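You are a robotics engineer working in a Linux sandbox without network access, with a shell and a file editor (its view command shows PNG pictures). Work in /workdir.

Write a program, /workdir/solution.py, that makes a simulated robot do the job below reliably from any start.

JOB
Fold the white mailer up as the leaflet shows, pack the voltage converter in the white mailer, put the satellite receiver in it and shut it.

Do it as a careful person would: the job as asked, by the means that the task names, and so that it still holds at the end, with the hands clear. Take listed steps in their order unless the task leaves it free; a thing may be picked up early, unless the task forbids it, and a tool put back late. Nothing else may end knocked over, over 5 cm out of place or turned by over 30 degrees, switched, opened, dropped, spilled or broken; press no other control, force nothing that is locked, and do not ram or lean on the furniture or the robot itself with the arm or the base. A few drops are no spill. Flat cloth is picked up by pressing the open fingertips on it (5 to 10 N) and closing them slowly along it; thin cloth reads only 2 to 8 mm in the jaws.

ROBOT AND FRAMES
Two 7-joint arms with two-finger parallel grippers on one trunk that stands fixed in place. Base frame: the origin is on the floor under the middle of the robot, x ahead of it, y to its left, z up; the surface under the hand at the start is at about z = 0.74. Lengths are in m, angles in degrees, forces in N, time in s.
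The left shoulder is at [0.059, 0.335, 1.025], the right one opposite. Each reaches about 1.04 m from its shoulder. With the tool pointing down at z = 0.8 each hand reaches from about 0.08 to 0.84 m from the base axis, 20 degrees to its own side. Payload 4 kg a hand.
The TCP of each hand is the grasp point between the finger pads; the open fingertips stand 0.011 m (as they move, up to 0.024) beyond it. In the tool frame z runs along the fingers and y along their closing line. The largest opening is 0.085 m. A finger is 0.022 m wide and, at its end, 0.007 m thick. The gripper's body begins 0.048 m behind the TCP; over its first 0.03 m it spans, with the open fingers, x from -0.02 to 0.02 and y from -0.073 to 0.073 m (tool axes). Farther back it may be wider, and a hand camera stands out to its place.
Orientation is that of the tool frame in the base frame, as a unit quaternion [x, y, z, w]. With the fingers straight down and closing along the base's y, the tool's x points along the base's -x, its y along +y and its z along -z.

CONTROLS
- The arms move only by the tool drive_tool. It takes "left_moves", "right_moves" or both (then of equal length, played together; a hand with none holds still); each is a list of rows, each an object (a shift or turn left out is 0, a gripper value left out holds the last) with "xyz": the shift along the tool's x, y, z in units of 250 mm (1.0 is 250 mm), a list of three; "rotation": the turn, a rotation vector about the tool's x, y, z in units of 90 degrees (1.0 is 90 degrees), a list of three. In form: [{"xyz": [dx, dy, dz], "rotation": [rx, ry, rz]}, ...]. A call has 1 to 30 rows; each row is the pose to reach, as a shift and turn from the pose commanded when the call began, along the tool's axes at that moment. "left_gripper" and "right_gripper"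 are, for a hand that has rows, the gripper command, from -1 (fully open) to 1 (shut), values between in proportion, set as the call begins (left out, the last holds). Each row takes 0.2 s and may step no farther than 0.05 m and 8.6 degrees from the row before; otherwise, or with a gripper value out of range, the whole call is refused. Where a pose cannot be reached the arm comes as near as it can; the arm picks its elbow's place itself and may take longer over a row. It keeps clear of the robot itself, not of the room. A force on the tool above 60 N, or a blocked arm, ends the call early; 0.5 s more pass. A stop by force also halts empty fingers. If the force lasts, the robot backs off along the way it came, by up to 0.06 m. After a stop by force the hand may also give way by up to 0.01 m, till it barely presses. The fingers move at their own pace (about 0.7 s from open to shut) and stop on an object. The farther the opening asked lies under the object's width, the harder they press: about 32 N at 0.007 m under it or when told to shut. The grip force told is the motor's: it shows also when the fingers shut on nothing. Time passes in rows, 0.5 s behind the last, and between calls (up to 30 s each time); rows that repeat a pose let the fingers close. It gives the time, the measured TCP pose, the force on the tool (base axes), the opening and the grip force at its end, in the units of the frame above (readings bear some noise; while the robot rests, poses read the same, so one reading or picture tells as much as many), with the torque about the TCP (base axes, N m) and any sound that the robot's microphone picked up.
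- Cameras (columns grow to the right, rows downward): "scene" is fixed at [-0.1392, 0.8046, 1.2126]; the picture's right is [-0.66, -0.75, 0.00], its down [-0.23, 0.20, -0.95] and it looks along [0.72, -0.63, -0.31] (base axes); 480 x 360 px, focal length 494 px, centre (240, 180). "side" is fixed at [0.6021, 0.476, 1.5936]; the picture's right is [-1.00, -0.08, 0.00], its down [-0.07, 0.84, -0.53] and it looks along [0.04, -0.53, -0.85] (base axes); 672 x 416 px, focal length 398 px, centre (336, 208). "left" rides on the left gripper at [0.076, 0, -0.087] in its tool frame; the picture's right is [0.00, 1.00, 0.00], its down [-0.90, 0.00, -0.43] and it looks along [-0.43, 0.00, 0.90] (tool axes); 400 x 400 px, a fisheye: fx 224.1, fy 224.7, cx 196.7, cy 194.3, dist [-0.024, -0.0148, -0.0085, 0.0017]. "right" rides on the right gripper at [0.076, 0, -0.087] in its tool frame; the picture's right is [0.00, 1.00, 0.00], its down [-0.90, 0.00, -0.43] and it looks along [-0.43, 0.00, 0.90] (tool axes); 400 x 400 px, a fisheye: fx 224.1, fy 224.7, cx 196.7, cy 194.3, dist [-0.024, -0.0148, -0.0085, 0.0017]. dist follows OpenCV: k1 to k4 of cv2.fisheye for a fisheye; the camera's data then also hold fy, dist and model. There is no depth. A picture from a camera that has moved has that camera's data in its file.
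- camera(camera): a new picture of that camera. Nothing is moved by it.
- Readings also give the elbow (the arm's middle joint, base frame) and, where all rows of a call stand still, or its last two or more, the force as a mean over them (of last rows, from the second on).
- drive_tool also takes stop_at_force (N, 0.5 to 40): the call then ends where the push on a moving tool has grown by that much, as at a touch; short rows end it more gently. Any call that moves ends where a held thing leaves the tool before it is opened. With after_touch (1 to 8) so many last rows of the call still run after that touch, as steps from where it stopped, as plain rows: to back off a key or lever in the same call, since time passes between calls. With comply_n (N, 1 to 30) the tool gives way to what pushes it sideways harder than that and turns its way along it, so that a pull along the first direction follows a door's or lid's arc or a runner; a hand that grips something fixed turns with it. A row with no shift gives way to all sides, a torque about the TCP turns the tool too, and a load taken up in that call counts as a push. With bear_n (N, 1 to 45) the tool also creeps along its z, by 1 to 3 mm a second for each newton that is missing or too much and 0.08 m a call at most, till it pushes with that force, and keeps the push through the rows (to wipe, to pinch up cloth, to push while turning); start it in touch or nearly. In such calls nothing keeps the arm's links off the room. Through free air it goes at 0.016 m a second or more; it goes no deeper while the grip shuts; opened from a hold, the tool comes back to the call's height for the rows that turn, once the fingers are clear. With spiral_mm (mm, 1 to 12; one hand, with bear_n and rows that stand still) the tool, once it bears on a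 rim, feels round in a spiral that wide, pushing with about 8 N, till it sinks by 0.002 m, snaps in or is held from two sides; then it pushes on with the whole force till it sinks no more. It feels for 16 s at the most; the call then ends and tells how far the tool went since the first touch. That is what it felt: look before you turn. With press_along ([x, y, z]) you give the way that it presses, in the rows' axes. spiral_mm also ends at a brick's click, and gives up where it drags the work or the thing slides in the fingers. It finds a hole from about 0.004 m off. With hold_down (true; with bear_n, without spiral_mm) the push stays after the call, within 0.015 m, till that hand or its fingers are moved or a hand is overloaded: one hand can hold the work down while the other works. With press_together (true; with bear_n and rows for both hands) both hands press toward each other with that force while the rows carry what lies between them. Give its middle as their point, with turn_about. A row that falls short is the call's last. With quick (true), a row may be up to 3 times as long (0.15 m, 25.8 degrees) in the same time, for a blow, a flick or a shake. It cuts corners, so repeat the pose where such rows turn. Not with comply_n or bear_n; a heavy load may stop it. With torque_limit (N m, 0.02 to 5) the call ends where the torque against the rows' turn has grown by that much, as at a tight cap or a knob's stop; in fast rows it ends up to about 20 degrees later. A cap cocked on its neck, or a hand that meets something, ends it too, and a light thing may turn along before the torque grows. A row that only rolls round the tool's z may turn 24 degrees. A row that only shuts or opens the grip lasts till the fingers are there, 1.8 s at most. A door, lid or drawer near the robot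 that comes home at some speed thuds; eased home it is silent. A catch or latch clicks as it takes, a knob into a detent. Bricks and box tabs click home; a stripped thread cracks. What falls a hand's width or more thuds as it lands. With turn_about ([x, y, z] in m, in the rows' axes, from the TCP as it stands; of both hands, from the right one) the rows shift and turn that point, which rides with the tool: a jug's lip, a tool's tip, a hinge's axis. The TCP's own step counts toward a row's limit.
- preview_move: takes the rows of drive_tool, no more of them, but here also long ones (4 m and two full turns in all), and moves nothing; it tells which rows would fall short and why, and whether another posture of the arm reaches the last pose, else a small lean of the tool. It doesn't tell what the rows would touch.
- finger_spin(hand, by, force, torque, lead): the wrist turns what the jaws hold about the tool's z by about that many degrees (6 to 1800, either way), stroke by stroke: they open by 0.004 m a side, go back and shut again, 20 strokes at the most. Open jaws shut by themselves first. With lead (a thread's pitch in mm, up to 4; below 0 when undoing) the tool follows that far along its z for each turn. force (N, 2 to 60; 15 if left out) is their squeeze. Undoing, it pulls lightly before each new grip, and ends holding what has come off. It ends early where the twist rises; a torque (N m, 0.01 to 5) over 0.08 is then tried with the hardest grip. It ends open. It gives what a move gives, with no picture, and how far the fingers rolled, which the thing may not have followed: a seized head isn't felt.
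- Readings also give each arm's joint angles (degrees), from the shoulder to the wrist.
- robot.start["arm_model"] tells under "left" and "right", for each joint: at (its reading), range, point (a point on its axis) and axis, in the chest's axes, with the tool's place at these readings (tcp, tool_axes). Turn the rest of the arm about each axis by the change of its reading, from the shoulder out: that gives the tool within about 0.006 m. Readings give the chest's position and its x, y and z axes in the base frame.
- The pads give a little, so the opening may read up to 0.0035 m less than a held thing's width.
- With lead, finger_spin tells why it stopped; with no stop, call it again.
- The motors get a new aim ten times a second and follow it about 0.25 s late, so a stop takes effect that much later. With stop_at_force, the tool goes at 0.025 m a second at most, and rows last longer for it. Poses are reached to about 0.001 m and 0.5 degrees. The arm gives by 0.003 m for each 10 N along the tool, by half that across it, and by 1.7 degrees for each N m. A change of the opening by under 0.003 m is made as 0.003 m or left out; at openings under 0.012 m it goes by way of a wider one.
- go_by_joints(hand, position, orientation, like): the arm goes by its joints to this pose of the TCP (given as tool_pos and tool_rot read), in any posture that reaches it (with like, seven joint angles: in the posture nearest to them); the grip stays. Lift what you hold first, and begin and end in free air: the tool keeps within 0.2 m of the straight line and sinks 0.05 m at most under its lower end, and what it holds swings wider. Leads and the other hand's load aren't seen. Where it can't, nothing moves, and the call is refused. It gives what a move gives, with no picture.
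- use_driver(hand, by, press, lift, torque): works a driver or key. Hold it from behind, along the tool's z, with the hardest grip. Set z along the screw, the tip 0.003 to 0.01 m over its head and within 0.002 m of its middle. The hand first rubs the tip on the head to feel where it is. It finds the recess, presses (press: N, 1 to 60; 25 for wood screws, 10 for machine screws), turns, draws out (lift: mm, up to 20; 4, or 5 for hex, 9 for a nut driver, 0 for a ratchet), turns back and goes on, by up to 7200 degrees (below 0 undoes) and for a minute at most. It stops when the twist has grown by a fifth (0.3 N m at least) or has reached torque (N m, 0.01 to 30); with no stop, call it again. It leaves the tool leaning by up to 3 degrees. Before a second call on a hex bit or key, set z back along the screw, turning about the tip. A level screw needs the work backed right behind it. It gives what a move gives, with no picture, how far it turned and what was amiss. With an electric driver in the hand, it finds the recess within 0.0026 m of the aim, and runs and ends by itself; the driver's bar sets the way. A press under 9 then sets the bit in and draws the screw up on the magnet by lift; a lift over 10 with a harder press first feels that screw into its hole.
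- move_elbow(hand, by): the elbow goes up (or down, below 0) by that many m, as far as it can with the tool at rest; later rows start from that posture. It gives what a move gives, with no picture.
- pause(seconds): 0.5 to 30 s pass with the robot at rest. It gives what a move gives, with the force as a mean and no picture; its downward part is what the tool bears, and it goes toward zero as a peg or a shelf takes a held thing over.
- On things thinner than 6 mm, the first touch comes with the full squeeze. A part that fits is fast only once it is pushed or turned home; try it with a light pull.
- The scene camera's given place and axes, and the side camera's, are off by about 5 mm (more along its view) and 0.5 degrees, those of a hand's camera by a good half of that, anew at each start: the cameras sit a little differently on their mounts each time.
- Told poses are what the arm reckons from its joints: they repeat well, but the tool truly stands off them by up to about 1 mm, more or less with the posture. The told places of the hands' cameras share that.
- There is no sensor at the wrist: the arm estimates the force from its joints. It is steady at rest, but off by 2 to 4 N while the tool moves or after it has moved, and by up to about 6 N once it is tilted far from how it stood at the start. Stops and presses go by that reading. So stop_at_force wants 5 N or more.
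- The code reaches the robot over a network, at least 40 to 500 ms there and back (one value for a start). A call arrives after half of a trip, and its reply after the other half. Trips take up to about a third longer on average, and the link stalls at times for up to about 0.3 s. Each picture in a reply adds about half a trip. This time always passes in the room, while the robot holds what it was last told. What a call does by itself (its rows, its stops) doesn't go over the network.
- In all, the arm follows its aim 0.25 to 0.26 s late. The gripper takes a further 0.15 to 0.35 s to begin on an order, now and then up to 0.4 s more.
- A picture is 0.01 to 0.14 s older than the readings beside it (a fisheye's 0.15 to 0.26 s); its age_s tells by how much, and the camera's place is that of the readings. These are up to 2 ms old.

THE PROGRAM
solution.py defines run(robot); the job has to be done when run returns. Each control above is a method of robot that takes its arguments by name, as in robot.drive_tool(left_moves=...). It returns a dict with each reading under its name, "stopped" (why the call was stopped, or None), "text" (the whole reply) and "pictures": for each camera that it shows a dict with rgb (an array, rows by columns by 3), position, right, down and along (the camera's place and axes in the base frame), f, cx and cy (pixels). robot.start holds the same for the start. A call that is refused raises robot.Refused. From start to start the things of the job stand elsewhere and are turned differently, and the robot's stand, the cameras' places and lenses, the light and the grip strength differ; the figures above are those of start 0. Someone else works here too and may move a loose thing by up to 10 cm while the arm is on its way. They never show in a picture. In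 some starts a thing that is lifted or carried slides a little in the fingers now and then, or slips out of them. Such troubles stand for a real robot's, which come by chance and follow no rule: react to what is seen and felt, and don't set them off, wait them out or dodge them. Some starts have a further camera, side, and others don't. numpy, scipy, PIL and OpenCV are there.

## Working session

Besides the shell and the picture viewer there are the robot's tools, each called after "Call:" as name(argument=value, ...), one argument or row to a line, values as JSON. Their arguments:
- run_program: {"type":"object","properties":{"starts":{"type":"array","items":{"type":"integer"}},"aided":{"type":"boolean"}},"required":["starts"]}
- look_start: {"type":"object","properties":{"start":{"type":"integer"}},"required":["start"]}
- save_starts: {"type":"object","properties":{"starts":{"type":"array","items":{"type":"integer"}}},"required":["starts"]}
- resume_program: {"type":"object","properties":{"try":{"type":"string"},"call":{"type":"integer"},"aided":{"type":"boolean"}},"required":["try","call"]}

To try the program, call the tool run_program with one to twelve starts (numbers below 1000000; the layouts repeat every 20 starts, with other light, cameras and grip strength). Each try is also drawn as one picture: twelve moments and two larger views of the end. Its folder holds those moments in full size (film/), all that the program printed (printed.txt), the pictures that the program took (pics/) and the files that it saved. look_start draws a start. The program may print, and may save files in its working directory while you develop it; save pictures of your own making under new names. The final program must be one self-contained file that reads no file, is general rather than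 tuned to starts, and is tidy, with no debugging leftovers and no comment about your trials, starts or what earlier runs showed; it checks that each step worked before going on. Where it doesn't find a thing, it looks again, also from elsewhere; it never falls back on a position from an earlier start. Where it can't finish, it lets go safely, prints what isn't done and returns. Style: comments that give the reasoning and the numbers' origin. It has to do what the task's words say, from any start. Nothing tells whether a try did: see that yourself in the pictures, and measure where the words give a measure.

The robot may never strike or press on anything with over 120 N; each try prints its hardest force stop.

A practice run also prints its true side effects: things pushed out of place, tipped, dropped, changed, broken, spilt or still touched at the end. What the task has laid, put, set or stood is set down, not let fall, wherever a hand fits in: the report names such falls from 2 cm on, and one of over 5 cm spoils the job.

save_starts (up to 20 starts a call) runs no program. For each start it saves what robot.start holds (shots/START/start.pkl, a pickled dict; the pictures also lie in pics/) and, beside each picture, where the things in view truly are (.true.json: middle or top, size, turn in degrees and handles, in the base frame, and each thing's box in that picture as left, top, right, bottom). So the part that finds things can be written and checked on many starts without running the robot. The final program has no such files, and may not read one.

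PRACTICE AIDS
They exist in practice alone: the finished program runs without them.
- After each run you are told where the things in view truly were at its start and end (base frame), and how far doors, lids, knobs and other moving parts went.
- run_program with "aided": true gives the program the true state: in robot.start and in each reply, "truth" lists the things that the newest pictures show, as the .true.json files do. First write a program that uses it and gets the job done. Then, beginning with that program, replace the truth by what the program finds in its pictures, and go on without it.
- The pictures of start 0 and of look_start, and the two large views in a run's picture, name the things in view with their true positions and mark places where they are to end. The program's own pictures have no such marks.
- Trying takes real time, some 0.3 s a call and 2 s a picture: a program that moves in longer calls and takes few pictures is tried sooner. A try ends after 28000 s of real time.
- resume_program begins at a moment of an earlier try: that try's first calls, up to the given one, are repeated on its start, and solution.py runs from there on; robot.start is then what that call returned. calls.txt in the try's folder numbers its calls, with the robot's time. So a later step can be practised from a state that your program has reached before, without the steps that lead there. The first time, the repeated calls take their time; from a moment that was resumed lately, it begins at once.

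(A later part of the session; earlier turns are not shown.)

Call:
run_program(
  starts=[40,41,42,45,49,51,52,54,55,56],
  aided=true,
)

```text
start 40: the program ran to its end; ended at 419 s after 225 calls; force stops 0; side effects: none; picture: runs/069_start40/film.png
truly, at the start (base frame, m): white mailer middle [0.619, 0.128, 0.741], turned -125.0 degrees; voltage converter middle [0.763, -0.26, 0.761], turned 34.0 degrees; white mailer inside top [0.622, 0.126, 0.743], turned -125.0 degrees; satellite receiver middle [0.711, -0.183, 0.761], turned 34.0 degrees; white mailer front wall middle [0.55, 0.176, 0.741], turned to 0.0 degrees (shut 90.0, open 0.0); white mailer right front ear middle [0.486, 0.082, 0.741], turned to -0.0 degrees (shut 90.0, open 0.0); white mailer left front ear middle [0.616, 0.269, 0.741], turned to -0.0 degrees (shut 90.0, open 0.0); white mailer right outer wall middle [0.548, 0.026, 0.741], turned to -0.0 degrees (shut 90.0, open 0.0); white mailer right wall top middle [0.529, -0.001, 0.741], turned to 0.0 degrees (shut 90.0, open 0.0); white mailer left outer wall middle [0.69, 0.23, 0.741], turned to -0.0 degrees (shut 90.0, open 0.0); white mailer back wall middle [0.689, 0.08, 0.741], turned to -0.0 degrees (shut 90.0, open 0.0); white mailer right inner wall middle [0.51, -0.029, 0.741], turned to 0.0 degrees (shut 90.0, open 0.0); white mailer left wall top middle [0.709, 0.258, 0.741], turned to 0.0 degrees (shut 90.0, open 0.0); white mailer right back ear middle [0.623, -0.012, 0.741], turned to 0.0 degrees (shut 90.0, open 0.0); white mailer left back ear middle [0.752, 0.174, 0.741], turned to 0.0 degrees (shut 90.0, open 0.0); white mailer left inner wall middle [0.728, 0.285, 0.741], turned to 0.0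 degrees (shut 90.0, open 0.0)
truly, at the end (base frame, m): white mailer middle [0.554, 0.045, 0.741], turned -93.0 degrees; voltage converter middle [0.763, -0.26, 0.761], turned 34.0 degrees; white mailer inside top [0.558, 0.045, 0.743], turned -93.0 degrees; satellite receiver middle [0.711, -0.183, 0.761], turned 34.0 degrees; white mailer right lid wing middle [0.562, -0.059, 0.838], turned to -13.4 degrees (shut 90.0, open 0.0); white mailer left lid wing middle [0.569, 0.149, 0.834], turned to -0.0 degrees (shut 90.0, open 0.0); white mailer tuck flap middle [0.501, 0.048, 0.881], turned to -0.2 degrees (shut 90.0, open 0.0); white mailer lid middle [0.564, 0.045, 0.834], turned to 52.3 degrees (shut 90.0, open 0.0); white mailer right wall top middle [0.549, -0.045, 0.802], turned to 90.9 degrees (shut 90.0, open 0.0); white mailer right back ear middle [0.579, -0.046, 0.77], turned to 89.5 degrees (shut 90.0, open 0.0); white mailer left back ear middle [0.588, 0.136, 0.77], turned to 83.2 degrees (shut 90.0, open 0.0); white mailer right outer wall middle [0.549, -0.048, 0.772], turned to 89.6 degrees (shut 90.0, open 0.0); white mailer right inner wall middle [0.55, -0.041, 0.772], turned to 88.4 degrees (shut 90.0, open 0.0); white mailer right front ear middle [0.52, -0.043, 0.77], turned to 89.5 degrees (shut 90.0, open 0.0); white mailer back wall middle [0.607, 0.043, 0.772], turned to 91.1 degrees (shut 90.0, open 0.0); white mailer left front ear middle [0.528, 0.14, 0.77], turned to 82.2 degrees (shut 90.0, open 0.0)
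truly, parts that move: white mailer front wall turns from 90 (shut) to 0 (open) degrees: 0 at the start, 0 to 132.3 on the way, 90.5 at the end; white mailer right front ear turns from 90 (shut) to 0 (open) degrees: -0 at the start, -0 to 168.5 on the way, 89.5 at the end; white mailer left front ear turns from 90 (shut) to 0 (open) degrees: -0 at the start, -0 to 170.1 on the way, 82.2 at the end; white mailer right outer wall turns from 90 (shut) to 0 (open) degrees: -0 at the start, -0 to 100.7 on the way, 89.6 at the end; white mailer right wall top turns from 90 (shut) to 0 (open) degrees: 0 at the start, 0 to 97.8 on the way, 90.9 at the end; white mailer left outer wall turns from 90 (shut) to 0 (open) degrees: -0 at the start, -0 to 0.1 on the way, 0.1 at the end; white mailer back wall turns from 90 (shut) to 0 (open) degrees: -0 at the start, -0 to 91.3 on the way, 91.1 at the end; white mailer right inner wall turns from 90 (shut) to 0 (open) degrees: 0 at the start, 0 to 108.7 on the way, 88.4 at the end

start 41: the program ran to its end; ended at 394 s after 186 calls; force stops 0; side effects: none; picture: runs/069_start41/film.png
truly, at the start (base frame, m): white mailer middle [0.512, 0.056, 0.741], turned -76.0 degrees; voltage converter middle [0.772, -0.283, 0.761], turned 105.0 degrees; white mailer inside top [0.516, 0.057, 0.743], turned -76.0 degrees; satellite receiver middle [0.682, -0.307, 0.761], turned 105.0 degrees; white mailer front wall middle [0.431, 0.036, 0.741], turned to 0.0 degrees (shut 90.0, open 0.0); white mailer left front ear middle [0.405, 0.147, 0.741], turned to -0.0 degrees (shut 90.0, open 0.0); white mailer right inner wall middle [0.558, -0.13, 0.741], turned to 0.0 degrees (shut 90.0, open 0.0); white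 mailer left outer wall middle [0.483, 0.176, 0.741], turned to -0.0 degrees (shut 90.0, open 0.0); white mailer left wall top middle [0.475, 0.209, 0.741], turned to 0.0 degrees (shut 90.0, open 0.0); white mailer right wall top middle [0.55, -0.097, 0.741], turned to 0.0 degrees (shut 90.0, open 0.0); white mailer back wall middle [0.595, 0.076, 0.741], turned to -0.0 degrees (shut 90.0, open 0.0); white mailer left back ear middle [0.566, 0.186, 0.741], turned to 0.0 degrees (shut 90.0, open 0.0); white mailer left inner wall middle [0.467, 0.242, 0.741], turned to 0.0 degrees (shut 90.0, open 0.0); small work board middle [0.727, -0.295, 0.746], turned 105.0 degrees; white mailer right front ear middle [0.459, -0.074, 0.741], turned to -0.0 degrees (shut 90.0, open 0.0); white mailer right outer wall middle [0.542, -0.064, 0.741], turned to -0.0 degrees (shut 90.0, open 0.0)
truly, at the end (base frame, m): white mailer middle [0.517, 0.039, 0.741], turned -97.0 degrees; voltage converter middle [0.772, -0.283, 0.761], turned 105.0 degrees; white mailer inside top [0.521, 0.038, 0.743], turned -97.0 degrees; satellite receiver middle [0.682, -0.307, 0.761], turned 105.0 degrees; white mailer right lid wing middle [0.517, -0.066, 0.838], turned to -16.5 degrees (shut 90.0, open 0.0); white mailer left lid wing middle [0.54, 0.141, 0.834], turned to -1.3 degrees (shut 90.0, open 0.0); white mailer tuck flap middle [0.463, 0.045, 0.879], turned to -0.1 degrees (shut 90.0, open 0.0); white mailer lid middle [0.527, 0.037, 0.833], turned to 53.3 degrees (shut 90.0, open 0.0); white mailer right wall top middle [0.505, -0.051, 0.803], turned to 86.2 degrees (shut 90.0, open 0.0); white mailer right back ear middle [0.535, -0.055, 0.77], turned to 89.5 degrees (shut 90.0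, open 0.0); white mailer right inner wall middle [0.506, -0.047, 0.773], turned to 93.1 degrees (shut 90.0, open 0.0); white mailer left back ear middle [0.558, 0.128, 0.77], turned to 81.3 degrees (shut 90.0, open 0.0); white mailer right outer wall middle [0.505, -0.054, 0.772], turned to 89.6 degrees (shut 90.0, open 0.0); white mailer right front ear middle [0.476, -0.047, 0.77], turned to 89.5 degrees (shut 90.0, open 0.0); white mailer left front ear middle [0.499, 0.136, 0.77], turned to 79.0 degrees (shut 90.0, open 0.0); white mailer back wall middle [0.57, 0.032, 0.772], turned to 91.1 degrees (shut 90.0, open 0.0)
truly, parts that move: white mailer front wall turns from 90 (shut) to 0 (open) degrees: 0 at the start, 0 to 132.8 on the way, 91 at the end; white mailer left front ear turns from 90 (shut) to 0 (open) degrees: -0 at the start, -0 to 170.8 on the way, 79 at the end; white mailer right inner wall turns from 90 (shut) to 0 (open) degrees: 0 at the start, 0 to 116.1 on the way, 93.1 at the end; white mailer left outer wall turns from 90 (shut) to 0 (open) degrees: -0 at the start, -0 to 1 on the way, 0.8 at the end; white mailer left wall top turns from 90 (shut) to 0 (open) degrees: 0 at the start, -0.5 to 0.1 on the way, -0.5 at the end; white mailer right wall top turns from 90 (shut) to 0 (open) degrees: 0 at the start, 0 to 86.2 on the way, 86.2 at the end; white mailer back wall turns from 90 (shut) to 0 (open) degrees: -0 at the start, -0 to 91.2 on the way, 91.1 at the end; white mailer left back ear turns from 90 (shut) to 0 (open) degrees: 0 at the start, 0 to 165.5 on the way, 81.3 at the end

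start 42: the program ran to its end; ended at 597 s after 294 calls; force stops 0; side effects: none; picture: runs/069_start42/film.png
truly, at the start (base frame, m): white mailer middle [0.372, 0.013, 0.741], turned -109.0 degrees; voltage converter middle [0.496, -0.371, 0.761], turned -45.0 degrees; white mailer inside top [0.376, 0.012, 0.743], turned -109.0 degrees; satellite receiver middle [0.562, -0.304, 0.761], turned -45.0 degrees; small work board middle [0.529, -0.337, 0.746], turned -45.0 degrees; white mailer front wall middle [0.292, 0.041, 0.741], turned to 0.0 degrees (shut 90.0, open 0.0); white mailer back wall middle [0.452, -0.015, 0.741], turned to -0.0 degrees (shut 90.0, open 0.0); white mailer left outer wall middle [0.413, 0.13, 0.741], turned to -0.0 degrees (shut 90.0, open 0.0); white mailer left front ear middle [0.331, 0.148, 0.741], turned to -0.0 degrees (shut 90.0, open 0.0); white mailer left back ear middle [0.488, 0.093, 0.741], turned to 0.0 degrees (shut 90.0, open 0.0); white mailer right outer wall middle [0.331, -0.104, 0.741], turned to -0.0 degrees (shut 90.0, open 0.0); white mailer left wall top middle [0.424, 0.162, 0.741], turned to 0.0 degrees (shut 90.0, open 0.0); white mailer right front ear middle [0.256, -0.067, 0.741], turned to -0.0 degrees (shut 90.0, open 0.0); white mailer right back ear middle [0.413, -0.122, 0.741], turned to 0.0 degrees (shut 90.0, open 0.0); white mailer lid middle [0.53, -0.042, 0.741], turned to -0.0 degrees (shut 90.0, open 0.0); white mailer right wall top middle [0.32, -0.136, 0.741], turned to 0.0 degrees (shut 90.0, open 0.0)
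truly, at the end (base frame, m): white mailer middle [0.459, 0.072, 0.741], turned -91.0 degrees; white mailer inside top [0.463, 0.072, 0.743], turned -91.0 degrees; satellite receiver middle [0.457, 0.043, 0.752], turned -1.0 degrees; white mailer left wall top middle [0.46, 0.162, 0.803], turned to 88.2 degrees (shut 90.0, open 0.0); white mailer right wall top middle [0.458, -0.019, 0.803], turned to 87.6 degrees (shut 90.0, open 0.0); white mailer lid middle [0.459, 0.072, 0.8], turned to 91.4 degrees (shut 90.0, open 0.0); white mailer left lid wing middle [0.461, 0.152, 0.778], turned to 93.9 degrees (shut 90.0, open 0.0); white mailer right lid wing middle [0.459, -0.009, 0.778], turned to 94.6 degrees (shut 90.0, open 0.0); white mailer left back ear middle [0.49, 0.161, 0.77], turned to 89.5 degrees (shut 90.0, open 0.0); white mailer right back ear middle [0.488, -0.019, 0.77], turned to 89.5 degrees (shut 90.0, open 0.0); white mailer left inner wall middle [0.46, 0.158, 0.773], turned to 91.1 degrees (shut 90.0, open 0.0); white mailer left outer wall middle [0.46, 0.165, 0.772], turned to 89.5 degrees (shut 90.0, open 0.0); white mailer right inner wall middle [0.458, -0.015, 0.773], turned to 91.7 degrees (shut 90.0, open 0.0); white mailer right outer wall middle [0.458, -0.022, 0.772], turned to 89.6 degrees (shut 90.0, open 0.0); white mailer left front ear middle [0.429, 0.162, 0.771], turned to 89.5 degrees (shut 90.0, open 0.0); white mailer right front ear middle [0.428, -0.018, 0.771], turned to 89.5 degrees (shut 90.0, open 0.0)
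truly, parts that move: white mailer front wall turns from 90 (shut) to 0 (open) degrees: 0 at the start, 0 to 134 on the way, 89.3 at the end; white mailer back wall turns from 90 (shut) to 0 (open) degrees: -0 at the start, -0 to 94.9 on the way, 91.1 at the end; white mailer left outer wall turns from 90 (shut) to 0 (open) degrees: -0 at the start, -0.2 to 90.4 on the way, 89.5 at the end; white mailer left front ear turns from 90 (shut) to 0 (open) degrees: -0 at the start, -0 to 170.5 on the way, 89.5 at the end; white mailer left back ear turns from 90 (shut) to 0 (open) degrees: 0 at the start, -2.4 to 166 on the way, 89.5 at the end; white mailer right outer wall turns from 90 (shut) to 0 (open) degrees: -0 at the start, -0 to 100.9 on the way, 89.6 at the end; white mailer left wall top turns from 90 (shut) to 0 (open) degrees: 0 at the start, -0.4 to 99.4 on the way, 88.2 at the end; white mailer right front ear turns from 90 (shut) to 0 (open) degrees: -0 at the start, -0 to 170 on the way, 89.5 at the end

start 45: the program ran to its end; ended at 302 s after 132 calls; force stops 0; side effects: none; picture: runs/069_start45/film.png
truly, at the start (base frame, m): white mailer middle [0.464, 0.137, 0.741], turned -36.0 degrees; voltage converter middle [0.644, -0.366, 0.761], turned -16.0 degrees; white mailer inside top [0.467, 0.14, 0.743], turned -36.0 degrees; satellite receiver middle [0.67, -0.276, 0.761], turned -16.0 degrees; white mailer back wall middle [0.514, 0.205, 0.741], turned to -0.0 degrees (shut 90.0, open 0.0); white mailer lid middle [0.563, 0.272, 0.741], turned to -0.0 degrees (shut 90.0, open 0.0); white mailer left back ear middle [0.422, 0.271, 0.741], turned to 0.0 degrees (shut 90.0, open 0.0); white mailer right back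 ear middle [0.605, 0.136, 0.741], turned to 0.0 degrees (shut 90.0, open 0.0); white mailer left lid wing middle [0.479, 0.334, 0.741], turned to 0.0 degrees (shut 90.0, open 0.0); white mailer right lid wing middle [0.648, 0.21, 0.741], turned to 0.0 degrees (shut 90.0, open 0.0); white mailer left outer wall middle [0.364, 0.21, 0.741], turned to -0.0 degrees (shut 90.0, open 0.0); white mailer right outer wall middle [0.564, 0.063, 0.741], turned to -0.0 degrees (shut 90.0, open 0.0); white mailer front wall middle [0.414, 0.069, 0.741], turned to 0.0 degrees (shut 90.0, open 0.0); white mailer left wall top middle [0.337, 0.23, 0.741], turned to -0.0 degrees (shut 90.0, open 0.0); white mailer tuck flap middle [0.61, 0.335, 0.741], turned to -0.0 degrees (shut 90.0, open 0.0); white mailer right wall top middle [0.592, 0.043, 0.741], turned to 0.0 degrees (shut 90.0, open 0.0)
truly, at the end (base frame, m): white mailer middle [0.484, 0.081, 0.746], turned -90.0 degrees; voltage converter middle [0.644, -0.366, 0.761], turned -16.0 degrees; white mailer inside top [0.488, 0.082, 0.747], turned -90.0 degrees; satellite receiver middle [0.67, -0.276, 0.761], turned -16.0 degrees; white mailer right front ear middle [0.422, -0.033, 0.777], turned to 0.0 degrees (shut 90.0, open 0.0); white mailer left front ear middle [0.42, 0.195, 0.777], turned to 0.0 degrees (shut 90.0, open 0.0); white mailer left back ear middle [0.566, 0.196, 0.742], turned to 0.0 degrees (shut 90.0, open 0.0); white mailer right back ear middle [0.568, -0.032, 0.742], turned to 0.0 degrees (shut 90.0, open 0.0); white mailer left outer wall middle [0.483, 0.205, 0.746], turned to 0.0 degrees (shut 90.0, open 0.0); white mailer right outer wall middle [0.485, -0.043, 0.746], turned to -0.0 degrees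 (shut 90.0, open 0.0); white mailer right wall top middle [0.485, -0.076, 0.746], turned to 0.1 degrees (shut 90.0, open 0.0); white mailer left wall top middle [0.483, 0.239, 0.746], turned to 0.1 degrees (shut 90.0, open 0.0); white mailer left lid wing middle [0.649, 0.187, 0.754], turned to -0.0 degrees (shut 90.0, open 0.0); white mailer front wall middle [0.42, 0.081, 0.778], turned to 66.5 degrees (shut 90.0, open 0.0); white mailer right lid wing middle [0.651, -0.022, 0.754], turned to 0.2 degrees (shut 90.0, open 0.0); white mailer right inner wall middle [0.485, -0.11, 0.746], turned to -0.0 degrees (shut 90.0, open 0.0)
truly, parts that move: white mailer back wall turns from 90 (shut) to 0 (open) degrees: -0 at the start, -0 to 22.5 on the way, 4.3 at the end; white mailer lid turns from 90 (shut) to 0 (open) degrees: -0 at the start, -0 to 42.4 on the way, 14.2 at the end; white mailer left back ear turns from 90 (shut) to 0 (open) degrees: 0 at the start, 0 to 0.1 on the way, 0 at the end; white mailer right back ear turns from 90 (shut) to 0 (open) degrees: 0 at the start, 0 to 0 on the way, 0 at the end; white mailer left lid wing turns from 90 (shut) to 0 (open) degrees: 0 at the start, 0 to 0 on the way, -0 at the end; white mailer right lid wing turns from 90 (shut) to 0 (open) degrees: 0 at the start, 0 to 11.3 on the way, 0.2 at the end; white mailer left outer wall turns from 90 (shut) to 0 (open) degrees: -0 at the start, -0 to 0.1 on the way, 0 at the end; white mailer right outer wall turns from 90 (shut) to 0 (open) degrees: -0 at the start, -0 to 0.1 on the way, -0 at the end

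start 49: the program ran to its end; ended at 434 s after 239 calls; force stops 0; side effects: none; picture: runs/069_start49/film.png
truly, at the start (base frame, m): white mailer middle [0.614, 0.058, 0.741], turned -94.0 degrees; voltage converter middle [0.677, -0.231, 0.761], turned -120.0 degrees; white mailer inside top [0.618, 0.057, 0.743], turned -94.0 degrees; satellite receiver middle [0.758, -0.278, 0.761], turned -120.0 degrees; white mailer left front ear middle [0.539, 0.177, 0.741], turned to -0.0 degrees (shut 90.0, open 0.0); white mailer left outer wall middle [0.623, 0.181, 0.741], turned to -0.0 degrees (shut 90.0, open 0.0); white mailer front wall middle [0.53, 0.063, 0.741], turned to 0.0 degrees (shut 90.0, open 0.0); white mailer left wall top middle [0.625, 0.215, 0.741], turned to 0.0 degrees (shut 90.0, open 0.0); white mailer left inner wall middle [0.627, 0.248, 0.741], turned to 0.0 degrees (shut 90.0, open 0.0); white mailer left back ear middle [0.705, 0.165, 0.741], turned to 0.0 degrees (shut 90.0, open 0.0); white mailer back wall middle [0.698, 0.052, 0.741], turned to -0.0 degrees (shut 90.0, open 0.0); white mailer right front ear middle [0.523, -0.05, 0.741], turned to -0.0 degrees (shut 90.0, open 0.0); white mailer right outer wall middle [0.605, -0.066, 0.741], turned to -0.0 degrees (shut 90.0, open 0.0); white mailer right inner wall middle [0.601, -0.133, 0.741], turned to 0.0 degrees (shut 90.0, open 0.0); white mailer right wall top middle [0.603, -0.1, 0.741], turned to 0.0 degrees (shut 90.0, open 0.0); white mailer left lid wing middle [0.789, 0.15, 0.741], turned to 0.0 degrees (shut 90.0, open 0.0)
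truly, at the end (base frame, m): white mailer middle [0.587, 0.077, 0.741], turned -102.0 degrees; voltage converter middle [0.677, -0.231, 0.761], turned -120.0 degrees; white mailer inside top [0.59, 0.076, 0.743], turned -102.0 degrees; satellite receiver middle [0.758, -0.278, 0.761], turned -120.0 degrees; white mailer tuck flap middle [0.675, 0.059, 0.922], turned to 38.5 degrees (shut 90.0, open 0.0); white mailer left lid wing middle [0.7, 0.16, 0.847], turned to -1.1 degrees (shut 90.0, open 0.0); white mailer right lid wing middle [0.656, -0.044, 0.847], turned to 1.3 degrees (shut 90.0, open 0.0); white mailer lid middle [0.678, 0.058, 0.846], turned to 18.3 degrees (shut 90.0, open 0.0); white mailer right inner wall middle [0.563, -0.035, 0.806], turned to 52.8 degrees (shut 90.0, open 0.0); white mailer right wall top middle [0.558, -0.059, 0.785], turned to 50.4 degrees (shut 90.0, open 0.0); white mailer left back ear middle [0.653, 0.161, 0.778], turned to 76.6 degrees (shut 90.0, open 0.0); white mailer right back ear middle [0.614, -0.026, 0.778], turned to 76.5 degrees (shut 90.0, open 0.0); white mailer right front ear middle [0.526, -0.003, 0.777], turned to 86.6 degrees (shut 90.0, open 0.0); white mailer left front ear middle [0.563, 0.181, 0.777], turned to 72.8 degrees (shut 90.0, open 0.0); white mailer right outer wall middle [0.563, -0.037, 0.762], turned to 40.8 degrees (shut 90.0, open 0.0); white mailer back wall middle [0.654, 0.063, 0.768], turned to 61.0 degrees (shut 90.0, open 0.0)
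truly, parts that move: white mailer left front ear turns from 90 (shut) to 0 (open) degrees: -0 at the start, -0 to 170.5 on the way, 72.8 at the end; white mailer left outer wall turns from 90 (shut) to 0 (open) degrees: -0 at the start, -0 to 4 on the way, 0.1 at the end; white mailer front wall turns from 90 (shut) to 0 (open) degrees: 0 at the start, 0 to 133.2 on the way, 67.8 at the end; white mailer left wall top turns from 90 (shut) to 0 (open) degrees: 0 at the start, -0.5 to 0.1 on the way, -0.4 at the end; white mailer left inner wall turns from 90 (shut) to 0 (open) degrees: 0 at the start, 0 to 0.5 on the way, 0.4 at the end; white mailer left back ear turns from 90 (shut) to 0 (open) degrees: 0 at the start, 0 to 164 on the way, 76.6 at the end; white mailer back wall turns from 90 (shut) to 0 (open) degrees: -0 at the start, -0 to 86.8 on the way, 61 at the end; white mailer right front ear turns from 90 (shut) to 0 (open) degrees: -0 at the start, -0 to 170.4 on the way, 86.6 at the end

start 51: the program ran to its end; ended at 640 s after 325 calls; force stops 0; side effects: none; picture: runs/069_start51/film.png
truly, at the start (base frame, m): white mailer middle [0.379, 0.042, 0.741], turned -94.0 degrees; voltage converter middle [0.43, -0.269, 0.761], turned -129.0 degrees; white mailer inside top [0.383, 0.041, 0.743], turned -94.0 degrees; satellite receiver middle [0.503, -0.328, 0.761], turned -129.0 degrees; white mailer left lid wing middle [0.553, 0.135, 0.741], turned to 0.0 degrees (shut 90.0, open 0.0); white mailer left back ear middle [0.469, 0.149, 0.741], turned to 0.0 degrees (shut 90.0, open 0.0); small work board middle [0.467, -0.298, 0.746], turned -129.0 degrees; white mailer lid middle [0.546, 0.03, 0.741], turned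 to -0.0 degrees (shut 90.0, open 0.0); white mailer back wall middle [0.463, 0.036, 0.741], turned to -0.0 degrees (shut 90.0, open 0.0); white mailer left outer wall middle [0.387, 0.165, 0.741], turned to -0.0 degrees (shut 90.0, open 0.0); white mailer left wall top middle [0.389, 0.199, 0.741], turned to 0.0 degrees (shut 90.0, open 0.0); white mailer left inner wall middle [0.392, 0.232, 0.741], turned to 0.0 degrees (shut 90.0, open 0.0); white mailer tuck flap middle [0.625, 0.025, 0.741], turned to -0.0 degrees (shut 90.0, open 0.0); white mailer left front ear middle [0.303, 0.161, 0.741], turned to -0.0 degrees (shut 90.0, open 0.0); white mailer right lid wing middle [0.539, -0.074, 0.741], turned to 0.0 degrees (shut 90.0, open 0.0); white mailer right inner wall middle [0.366, -0.149, 0.741], turned to 0.0 degrees (shut 90.0, open 0.0)
truly, at the end (base frame, m): white mailer middle [0.446, 0.07, 0.741], turned -94.0 degrees; voltage converter middle [0.452, 0.109, 0.752], turned -5.0 degrees; white mailer inside top [0.45, 0.069, 0.743], turned -94.0 degrees; satellite receiver middle [0.446, 0.042, 0.752], turned -5.0 degrees; white mailer left lid wing middle [0.45, 0.15, 0.818], turned to 92.6 degrees (shut 90.0, open 0.0); white mailer right lid wing middle [0.438, -0.011, 0.818], turned to 92.8 degrees (shut 90.0, open 0.0); white mailer left wall top middle [0.453, 0.159, 0.803], turned to 87.4 degrees (shut 90.0, open 0.0); white mailer right wall top middle [0.44, -0.02, 0.803], turned to 85.0 degrees (shut 90.0, open 0.0); white mailer tuck flap middle [0.391, 0.074, 0.866], turned to 44.9 degrees (shut 90.0, open 0.0); white mailer lid middle [0.458, 0.069, 0.836], turned to 49.8 degrees (shut 90.0, open 0.0); white mailer left outer wall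 middle [0.453, 0.163, 0.772], turned to 89.6 degrees (shut 90.0, open 0.0); white mailer left back ear middle [0.482, 0.157, 0.77], turned to 89.5 degrees (shut 90.0, open 0.0); white mailer right outer wall middle [0.439, -0.024, 0.772], turned to 89.6 degrees (shut 90.0, open 0.0); white mailer left inner wall middle [0.453, 0.156, 0.773], turned to 91.9 degrees (shut 90.0, open 0.0); white mailer right back ear middle [0.469, -0.023, 0.77], turned to 89.5 degrees (shut 90.0, open 0.0); white mailer right inner wall middle [0.44, -0.017, 0.773], turned to 94.3 degrees (shut 90.0, open 0.0)
truly, parts that move: white mailer left lid wing turns from 90 (shut) to 0 (open) degrees: 0 at the start, -0.8 to 172 on the way, 92.6 at the end; white mailer left back ear turns from 90 (shut) to 0 (open) degrees: 0 at the start, -1.4 to 166.3 on the way, 89.5 at the end; white mailer lid turns from 90 (shut) to 0 (open) degrees: -0 at the start, -2.5 to 85.9 on the way, 49.8 at the end; white mailer back wall turns from 90 (shut) to 0 (open) degrees: -0 at the start, -0 to 91.3 on the way, 91.2 at the end; white mailer left outer wall turns from 90 (shut) to 0 (open) degrees: -0 at the start, -0.1 to 90.4 on the way, 89.6 at the end; white mailer left wall top turns from 90 (shut) to 0 (open) degrees: 0 at the start, -0.5 to 98.2 on the way, 87.4 at the end; white mailer left inner wall turns from 90 (shut) to 0 (open) degrees: 0 at the start, 0 to 109.3 on the way, 91.9 at the end; white mailer tuck flap turns from 90 (shut) to 0 (open) degrees: -0 at the start, -0.1 to 106.7 on the way, 44.9 at the end

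start 52: the program ran to its end; ended at 376 s after 194 calls; force stops 0; side effects: none; picture: runs/069_start52/film.png
truly, at the start (base frame, m): white mailer middle [0.423, 0.003, 0.741], turned -70.0 degrees; voltage converter middle [0.638, -0.275, 0.761], turned 116.0 degrees; white mailer inside top [0.427, 0.004, 0.743], turned -70.0 degrees; satellite receiver middle [0.553, -0.316, 0.761], turned 116.0 degrees; white mailer lid middle [0.581, 0.059, 0.741], turned to -0.0 degrees (shut 90.0, open 0.0); white mailer left lid wing middle [0.546, 0.157, 0.741], turned to 0.0 degrees (shut 90.0, open 0.0); white mailer back wall middle [0.503, 0.031, 0.741], turned to -0.0 degrees (shut 90.0, open 0.0); white mailer left back ear middle [0.464, 0.138, 0.741], turned to 0.0 degrees (shut 90.0, open 0.0); white mailer tuck flap middle [0.656, 0.085, 0.741], turned to -0.0 degrees (shut 90.0, open 0.0); white mailer left outer wall middle [0.382, 0.119, 0.741], turned to -0.0 degrees (shut 90.0, open 0.0); white mailer right lid wing middle [0.617, -0.039, 0.741], turned to 0.0 degrees (shut 90.0, open 0.0); white mailer right back ear middle [0.54, -0.077, 0.741], turned to 0.0 degrees (shut 90.0, open 0.0); white mailer left wall top middle [0.37, 0.151, 0.741], turned to 0.0 degrees (shut 90.0, open 0.0); small work board middle [0.596, -0.296, 0.746], turned 116.0 degrees; white mailer left inner wall middle [0.359, 0.183, 0.741], turned to 0.0 degrees (shut 90.0, open 0.0); white mailer right outer wall middle [0.465, -0.114, 0.741], turned to -0.0 degrees (shut 90.0, open 0.0)
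truly, at the end (base frame, m): white mailer middle [0.498, 0.044, 0.741], turned -90.0 degrees; voltage converter middle [0.638, -0.275, 0.761], turned 116.0 degrees; white mailer inside top [0.502, 0.044, 0.743], turned -90.0 degrees; satellite receiver middle [0.553, -0.316, 0.761], turned 116.0 degrees; white mailer right lid wing middle [0.515, -0.06, 0.842], turned to -15.8 degrees (shut 90.0, open 0.0); white mailer tuck flap middle [0.452, 0.044, 0.888], turned to 0.2 degrees (shut 90.0, open 0.0); white mailer left lid wing middle [0.513, 0.148, 0.837], turned to -1.0 degrees (shut 90.0, open 0.0); white mailer lid middle [0.512, 0.044, 0.837], turned to 49.3 degrees (shut 90.0, open 0.0); white mailer right wall top middle [0.498, -0.046, 0.803], turned to 82.5 degrees (shut 90.0, open 0.0); white mailer right inner wall middle [0.498, -0.042, 0.773], turned to 96.7 degrees (shut 90.0, open 0.0); white mailer right outer wall middle [0.497, -0.05, 0.772], turned to 89.6 degrees (shut 90.0, open 0.0); white mailer right back ear middle [0.528, -0.046, 0.771], turned to 89.5 degrees (shut 90.0, open 0.0); white mailer left back ear middle [0.529, 0.137, 0.771], turned to 81.6 degrees (shut 90.0, open 0.0); white mailer right front ear middle [0.467, -0.046, 0.77], turned to 89.5 degrees (shut 90.0, open 0.0); white mailer left front ear middle [0.469, 0.137, 0.771], turned to 83.5 degrees (shut 90.0, open 0.0); white mailer back wall middle [0.552, 0.044, 0.772], turned to 90.0 degrees (shut 90.0, open 0.0)
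truly, parts that move: white mailer lid turns from 90 (shut) to 0 (open) degrees: -0 at the start, -0 to 89.4 on the way, 49.3 at the end; white mailer left lid wing turns from 90 (shut) to 0 (open) degrees: 0 at the start, -1 to 0 on the way, -1 at the end; white mailer back wall turns from 90 (shut) to 0 (open) degrees: -0 at the start, -0 to 90 on the way, 90 at the end; white mailer left back ear turns from 90 (shut) to 0 (open) degrees: 0 at the start, 0 to 164.3 on the way, 81.6 at the end; white mailer tuck flap turns from 90 (shut) to 0 (open) degrees: -0 at the start, -0 to 0.6 on the way, 0.2 at the end; white mailer left outer wall turns from 90 (shut) to 0 (open) degrees: -0 at the start, -0 to 0.2 on the way, 0.1 at the end; white mailer right lid wing turns from 90 (shut) to 0 (open) degrees: 0 at the start, -36 to 10.3 on the way, -15.8 at the end; white mailer right back ear turns from 90 (shut) to 0 (open) degrees: 0 at the start, 0 to 166.2 on the way, 89.5 at the end

start 54: the program ran to its end; ended at 463 s after 201 calls; force stops 0; side effects: none; picture: runs/069_start54/film.png
truly, at the start (base frame, m): white mailer middle [0.352, 0.044, 0.741], turned -126.0 degrees; voltage converter middle [0.43, -0.382, 0.761], turned 1.0 degrees; white mailer inside top [0.355, 0.042, 0.743], turned -126.0 degrees; satellite receiver middle [0.427, -0.288, 0.761], turned 1.0 degrees; white mailer left back ear middle [0.486, 0.087, 0.741], turned to 0.0 degrees (shut 90.0, open 0.0); white mailer left lid wing middle [0.549, 0.029, 0.741], turned to 0.0 degrees (shut 90.0, open 0.0); white mailer left wall top middle [0.445, 0.172, 0.741], turned to 0.0 degrees (shut 90.0, open 0.0); white mailer left outer wall middle [0.425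, 0.144, 0.741], turned to -0.0 degrees (shut 90.0, open 0.0); white mailer left inner wall middle [0.465, 0.198, 0.741], turned to 0.0 degrees (shut 90.0, open 0.0); mailer leaflet middle [0.78, 0.049, 0.873], turned -90.0 degrees; white mailer back wall middle [0.42, -0.006, 0.741], turned to -0.0 degrees (shut 90.0, open 0.0); white mailer lid middle [0.487, -0.055, 0.741], turned to -0.0 degrees (shut 90.0, open 0.0); white mailer tuck flap middle [0.551, -0.102, 0.741], turned to -0.0 degrees (shut 90.0, open 0.0); small work board middle [0.428, -0.335, 0.746], turned 1.0 degrees; white mailer left front ear middle [0.352, 0.185, 0.741], turned to -0.0 degrees (shut 90.0, open 0.0); white mailer right lid wing middle [0.425, -0.139, 0.741], turned to 0.0 degrees (shut 90.0, open 0.0)
truly, at the end (base frame, m): white mailer middle [0.485, 0.02, 0.741], turned -96.0 degrees; voltage converter middle [0.43, -0.382, 0.761], turned 1.0 degrees; white mailer inside top [0.489, 0.02, 0.743], turned -96.0 degrees; satellite receiver middle [0.427, -0.288, 0.761], turned 1.0 degrees; white mailer tuck flap middle [0.431, 0.026, 0.88], turned to -0.3 degrees (shut 90.0, open 0.0); white mailer lid middle [0.495, 0.019, 0.833], turned to 52.9 degrees (shut 90.0, open 0.0); white mailer left lid wing middle [0.506, 0.123, 0.834], turned to -1.3 degrees (shut 90.0, open 0.0); white mailer right lid wing middle [0.487, -0.084, 0.838], turned to -13.9 degrees (shut 90.0, open 0.0); white mailer left inner wall middle [0.503, 0.199, 0.787], turned to 3.0 degrees (shut 90.0, open 0.0); white mailer right wall top middle [0.476, -0.069, 0.803], turned to 90.4 degrees (shut 90.0, open 0.0); white mailer back wall middle [0.538, 0.015, 0.772], turned to 91.2 degrees (shut 90.0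, open 0.0); white mailer left back ear middle [0.524, 0.109, 0.77], turned to 84.5 degrees (shut 90.0, open 0.0); white mailer left wall top middle [0.5, 0.172, 0.766], turned to 13.5 degrees (shut 90.0, open 0.0); white mailer right back ear middle [0.505, -0.072, 0.77], turned to 89.5 degrees (shut 90.0, open 0.0); white mailer front wall middle [0.431, 0.026, 0.772], turned to 89.0 degrees (shut 90.0, open 0.0); white mailer right inner wall middle [0.476, -0.066, 0.772], turned to 88.9 degrees (shut 90.0, open 0.0)
truly, parts that move: white mailer left back ear turns from 90 (shut) to 0 (open) degrees: 0 at the start, 0 to 166.9 on the way, 84.5 at the end; white mailer left lid wing turns from 90 (shut) to 0 (open) degrees: 0 at the start, -2.3 to 0.2 on the way, -1.3 at the end; white mailer left wall top turns from 90 (shut) to 0 (open) degrees: 0 at the start, -0.5 to 29.9 on the way, 13.5 at the end; white mailer left outer wall turns from 90 (shut) to 0 (open) degrees: -0 at the start, -0 to 51.4 on the way, 14.8 at the end; white mailer left inner wall turns from 90 (shut) to 0 (open) degrees: 0 at the start, 0 to 15.7 on the way, 3 at the end; white mailer back wall turns from 90 (shut) to 0 (open) degrees: -0 at the start, -0 to 91.3 on the way, 91.2 at the end; white mailer lid turns from 90 (shut) to 0 (open) degrees: -0 at the start, -0 to 88.1 on the way, 52.9 at the end; white mailer tuck flap turns from 90 (shut) to 0 (open) degrees: -0 at the start, -5.6 to 0.3 on the way, -0.3 at the end

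start 55: the program ran to its end; ended at 483 s after 334 calls; force stops 0; side effects: none; picture: runs/069_start55/film.png
truly, at the start (base frame, m): white mailer middle [0.376, 0.112, 0.741], turned -67.0 degrees; voltage converter middle [0.342, -0.322, 0.761], turned -79.0 degrees; white mailer inside top [0.379, 0.113, 0.743], turned -67.0 degrees; satellite receiver middle [0.434, -0.304, 0.761], turned -79.0 degrees; white mailer back wall middle [0.453, 0.145, 0.741], turned to -0.0 degrees (shut 90.0, open 0.0); white mailer right back ear middle [0.497, 0.04, 0.741], turned to 0.0 degrees (shut 90.0, open 0.0); white mailer lid middle [0.529, 0.178, 0.741], turned to -0.0 degrees (shut 90.0, open 0.0); white mailer right outer wall middle [0.425, -0.002, 0.741], turned to -0.0 degrees (shut 90.0, open 0.0); small work board middle [0.388, -0.313, 0.746], turned -79.0 degrees; white mailer right lid wing middle [0.571, 0.083, 0.741], turned to 0.0 degrees (shut 90.0, open 0.0); white mailer right wall top middle [0.438, -0.033, 0.741], turned to 0.0 degrees (shut 90.0, open 0.0); white mailer left back ear middle [0.407, 0.249, 0.741], turned to 0.0 degrees (shut 90.0, open 0.0); white mailer front wall middle [0.298, 0.078, 0.741], turned to 0.0 degrees (shut 90.0, open 0.0); white mailer left outer wall middle [0.326, 0.226, 0.741], turned to -0.0 degrees (shut 90.0, open 0.0); white mailer right front ear middle [0.344, -0.026, 0.741], turned to -0.0 degrees (shut 90.0, open 0.0); white mailer left lid wing middle [0.488, 0.274, 0.741], turned to 0.0 degrees (shut 90.0, open 0.0)
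truly, at the end (base frame, m): white mailer middle [0.376, 0.112, 0.742], turned -66.0 degrees; voltage converter middle [0.342, -0.322, 0.761], turned -79.0 degrees; white mailer inside top [0.38, 0.114, 0.743], turned -66.0 degrees; satellite receiver middle [0.434, -0.304, 0.761], turned -79.0 degrees; white mailer right back ear middle [0.498, 0.042, 0.742], turned to 0.0 degrees (shut 90.0, open 0.0); white mailer right front ear middle [0.363, -0.018, 0.768], turned to -1.2 degrees (shut 90.0, open 0.0); white mailer left front ear middle [0.271, 0.19, 0.768], turned to -1.2 degrees (shut 90.0, open 0.0); white mailer left back ear middle [0.406, 0.25, 0.742], turned to 0.0 degrees (shut 90.0, open 0.0); white mailer right outer wall middle [0.426, -0.001, 0.742], turned to 0.0 degrees (shut 90.0, open 0.0); white mailer left outer wall middle [0.326, 0.226, 0.742], turned to 0.0 degrees (shut 90.0, open 0.0); white mailer right wall top middle [0.44, -0.032, 0.742], turned to -0.0 degrees (shut 90.0, open 0.0); white mailer left wall top middle [0.313, 0.257, 0.742], turned to -0.0 degrees (shut 90.0, open 0.0); white mailer front wall middle [0.317, 0.086, 0.77], turned to 68.7 degrees (shut 90.0, open 0.0); white mailer back wall middle [0.454, 0.146, 0.742], turned to 0.0 degrees (shut 90.0, open 0.0); white mailer right inner wall middle [0.453, -0.063, 0.742], turned to -0.0 degrees (shut 90.0, open 0.0); white mailer left inner wall middle [0.299, 0.287, 0.742], turned to -0.0 degrees (shut 90.0, open 0.0)
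truly, parts that move: white mailer back wall turns from 90 (shut) to 0 (open) degrees: -0 at the start, -0 to -0 on the way, 0 at the end; white mailer right back ear turns from 90 (shut) to 0 (open) degrees: 0 at the start, 0 to 0 on the way, 0 at the end; white mailer lid turns from 90 (shut) to 0 (open) degrees: -0 at the start, -0 to -0 on the way, -0 at the end; white mailer right outer wall turns from 90 (shut) to 0 (open) degrees: -0 at the start, -0 to -0 on the way, 0 at the end; white mailer right lid wing turns from 90 (shut) to 0 (open) degrees: 0 at the start, 0 to 0 on the way, 0 at the end; white mailer right wall top turns from 90 (shut) to 0 (open) degrees: 0 at the start, 0 to 0 on the way, -0 at the end; white mailer left back ear turns from 90 (shut) to 0 (open) degrees: 0 at the start, 0 to 0 on the way, 0 at the end; white mailer front wall turns from 90 (shut) to 0 (open) degrees: 0 at the start, 0 to 134.7 on the way, 68.7 at the end

start 56: the program ran to its end; ended at 415 s after 196 calls; force stops 0; side effects: none; picture: runs/069_start56/film.png
truly, at the start (base frame, m): white mailer middle [0.529, 0.061, 0.741], turned -129.0 degrees; voltage converter middle [0.687, -0.228, 0.761], turned -106.0 degrees; white mailer inside top [0.532, 0.059, 0.743], turned -129.0 degrees; satellite receiver middle [0.777, -0.254, 0.761], turned -106.0 degrees; white mailer front wall middle [0.464, 0.114, 0.741], turned to 0.0 degrees (shut 90.0, open 0.0); white mailer right front ear middle [0.393, 0.024, 0.741], turned to -0.0 degrees (shut 90.0, open 0.0); white mailer right outer wall middle [0.452, -0.036, 0.741], turned to -0.0 degrees (shut 90.0, open 0.0); white mailer left front ear middle [0.536, 0.202, 0.741],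 turned to -0.0 degrees (shut 90.0, open 0.0); white mailer right lid wing middle [0.595, -0.125, 0.741], turned to 0.0 degrees (shut 90.0, open 0.0); white mailer right wall top middle [0.431, -0.062, 0.741], turned to 0.0 degrees (shut 90.0, open 0.0); white mailer right back ear middle [0.523, -0.08, 0.741], turned to 0.0 degrees (shut 90.0, open 0.0); white mailer right inner wall middle [0.41, -0.088, 0.741], turned to 0.0 degrees (shut 90.0, open 0.0); white mailer back wall middle [0.595, 0.008, 0.741], turned to -0.0 degrees (shut 90.0, open 0.0); white mailer left outer wall middle [0.607, 0.158, 0.741], turned to -0.0 degrees (shut 90.0, open 0.0); white mailer left wall top middle [0.628, 0.184, 0.741], turned to 0.0 degrees (shut 90.0, open 0.0); white mailer left back ear middle [0.665, 0.098, 0.741], turned to 0.0 degrees (shut 90.0, open 0.0)
truly, at the end (base frame, m): white mailer middle [0.488, 0.032, 0.741], turned -90.0 degrees; voltage converter middle [0.687, -0.228, 0.761], turned -106.0 degrees; white mailer inside top [0.492, 0.032, 0.743], turned -90.0 degrees; satellite receiver middle [0.777, -0.254, 0.761], turned -106.0 degrees; white mailer tuck flap middle [0.528, 0.032, 0.933], turned to -0.0 degrees (shut 90.0, open 0.0); white mailer lid middle [0.537, 0.032, 0.855], turned to 6.7 degrees (shut 90.0, open 0.0); white mailer left lid wing middle [0.537, 0.137, 0.855], turned to 0.1 degrees (shut 90.0, open 0.0); white mailer right lid wing middle [0.537, -0.072, 0.855], turned to 0.8 degrees (shut 90.0, open 0.0); white mailer left inner wall middle [0.488, 0.209, 0.79], turned to 3.0 degrees (shut 90.0, open 0.0); white mailer right wall top middle [0.488, -0.058, 0.803], turned to 85.5 degrees (shut 90.0, open 0.0); white mailer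 back wall middle [0.542, 0.032, 0.772], turned to 89.5 degrees (shut 90.0, open 0.0); white mailer left back ear middle [0.518, 0.123, 0.771], turned to 87.2 degrees (shut 90.0, open 0.0); white mailer left wall top middle [0.488, 0.184, 0.768], turned to 16.6 degrees (shut 90.0, open 0.0); white mailer right back ear middle [0.519, -0.058, 0.771], turned to 89.5 degrees (shut 90.0, open 0.0); white mailer right inner wall middle [0.488, -0.054, 0.773], turned to 93.8 degrees (shut 90.0, open 0.0); white mailer front wall middle [0.434, 0.032, 0.772], turned to 89.8 degrees (shut 90.0, open 0.0)
truly, parts that move: white mailer front wall turns from 90 (shut) to 0 (open) degrees: 0 at the start, 0 to 130.9 on the way, 89.8 at the end; white mailer right front ear turns from 90 (shut) to 0 (open) degrees: -0 at the start, -0 to 167.9 on the way, 89.5 at the end; white mailer right outer wall turns from 90 (shut) to 0 (open) degrees: -0 at the start, -0 to 100.9 on the way, 89.6 at the end; white mailer left front ear turns from 90 (shut) to 0 (open) degrees: -0 at the start, -0 to 169.7 on the way, 87.5 at the end; white mailer right lid wing turns from 90 (shut) to 0 (open) degrees: 0 at the start, 0 to 10.6 on the way, 0.8 at the end; white mailer right wall top turns from 90 (shut) to 0 (open) degrees: 0 at the start, 0 to 99.5 on the way, 85.5 at the end; white mailer right back ear turns from 90 (shut) to 0 (open) degrees: 0 at the start, -0.1 to 167.9 on the way, 89.5 at the end; white mailer right inner wall turns from 90 (shut) to 0 (open) degrees: 0 at the start, 0 to 110.2 on the way, 93.8 at the end
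```

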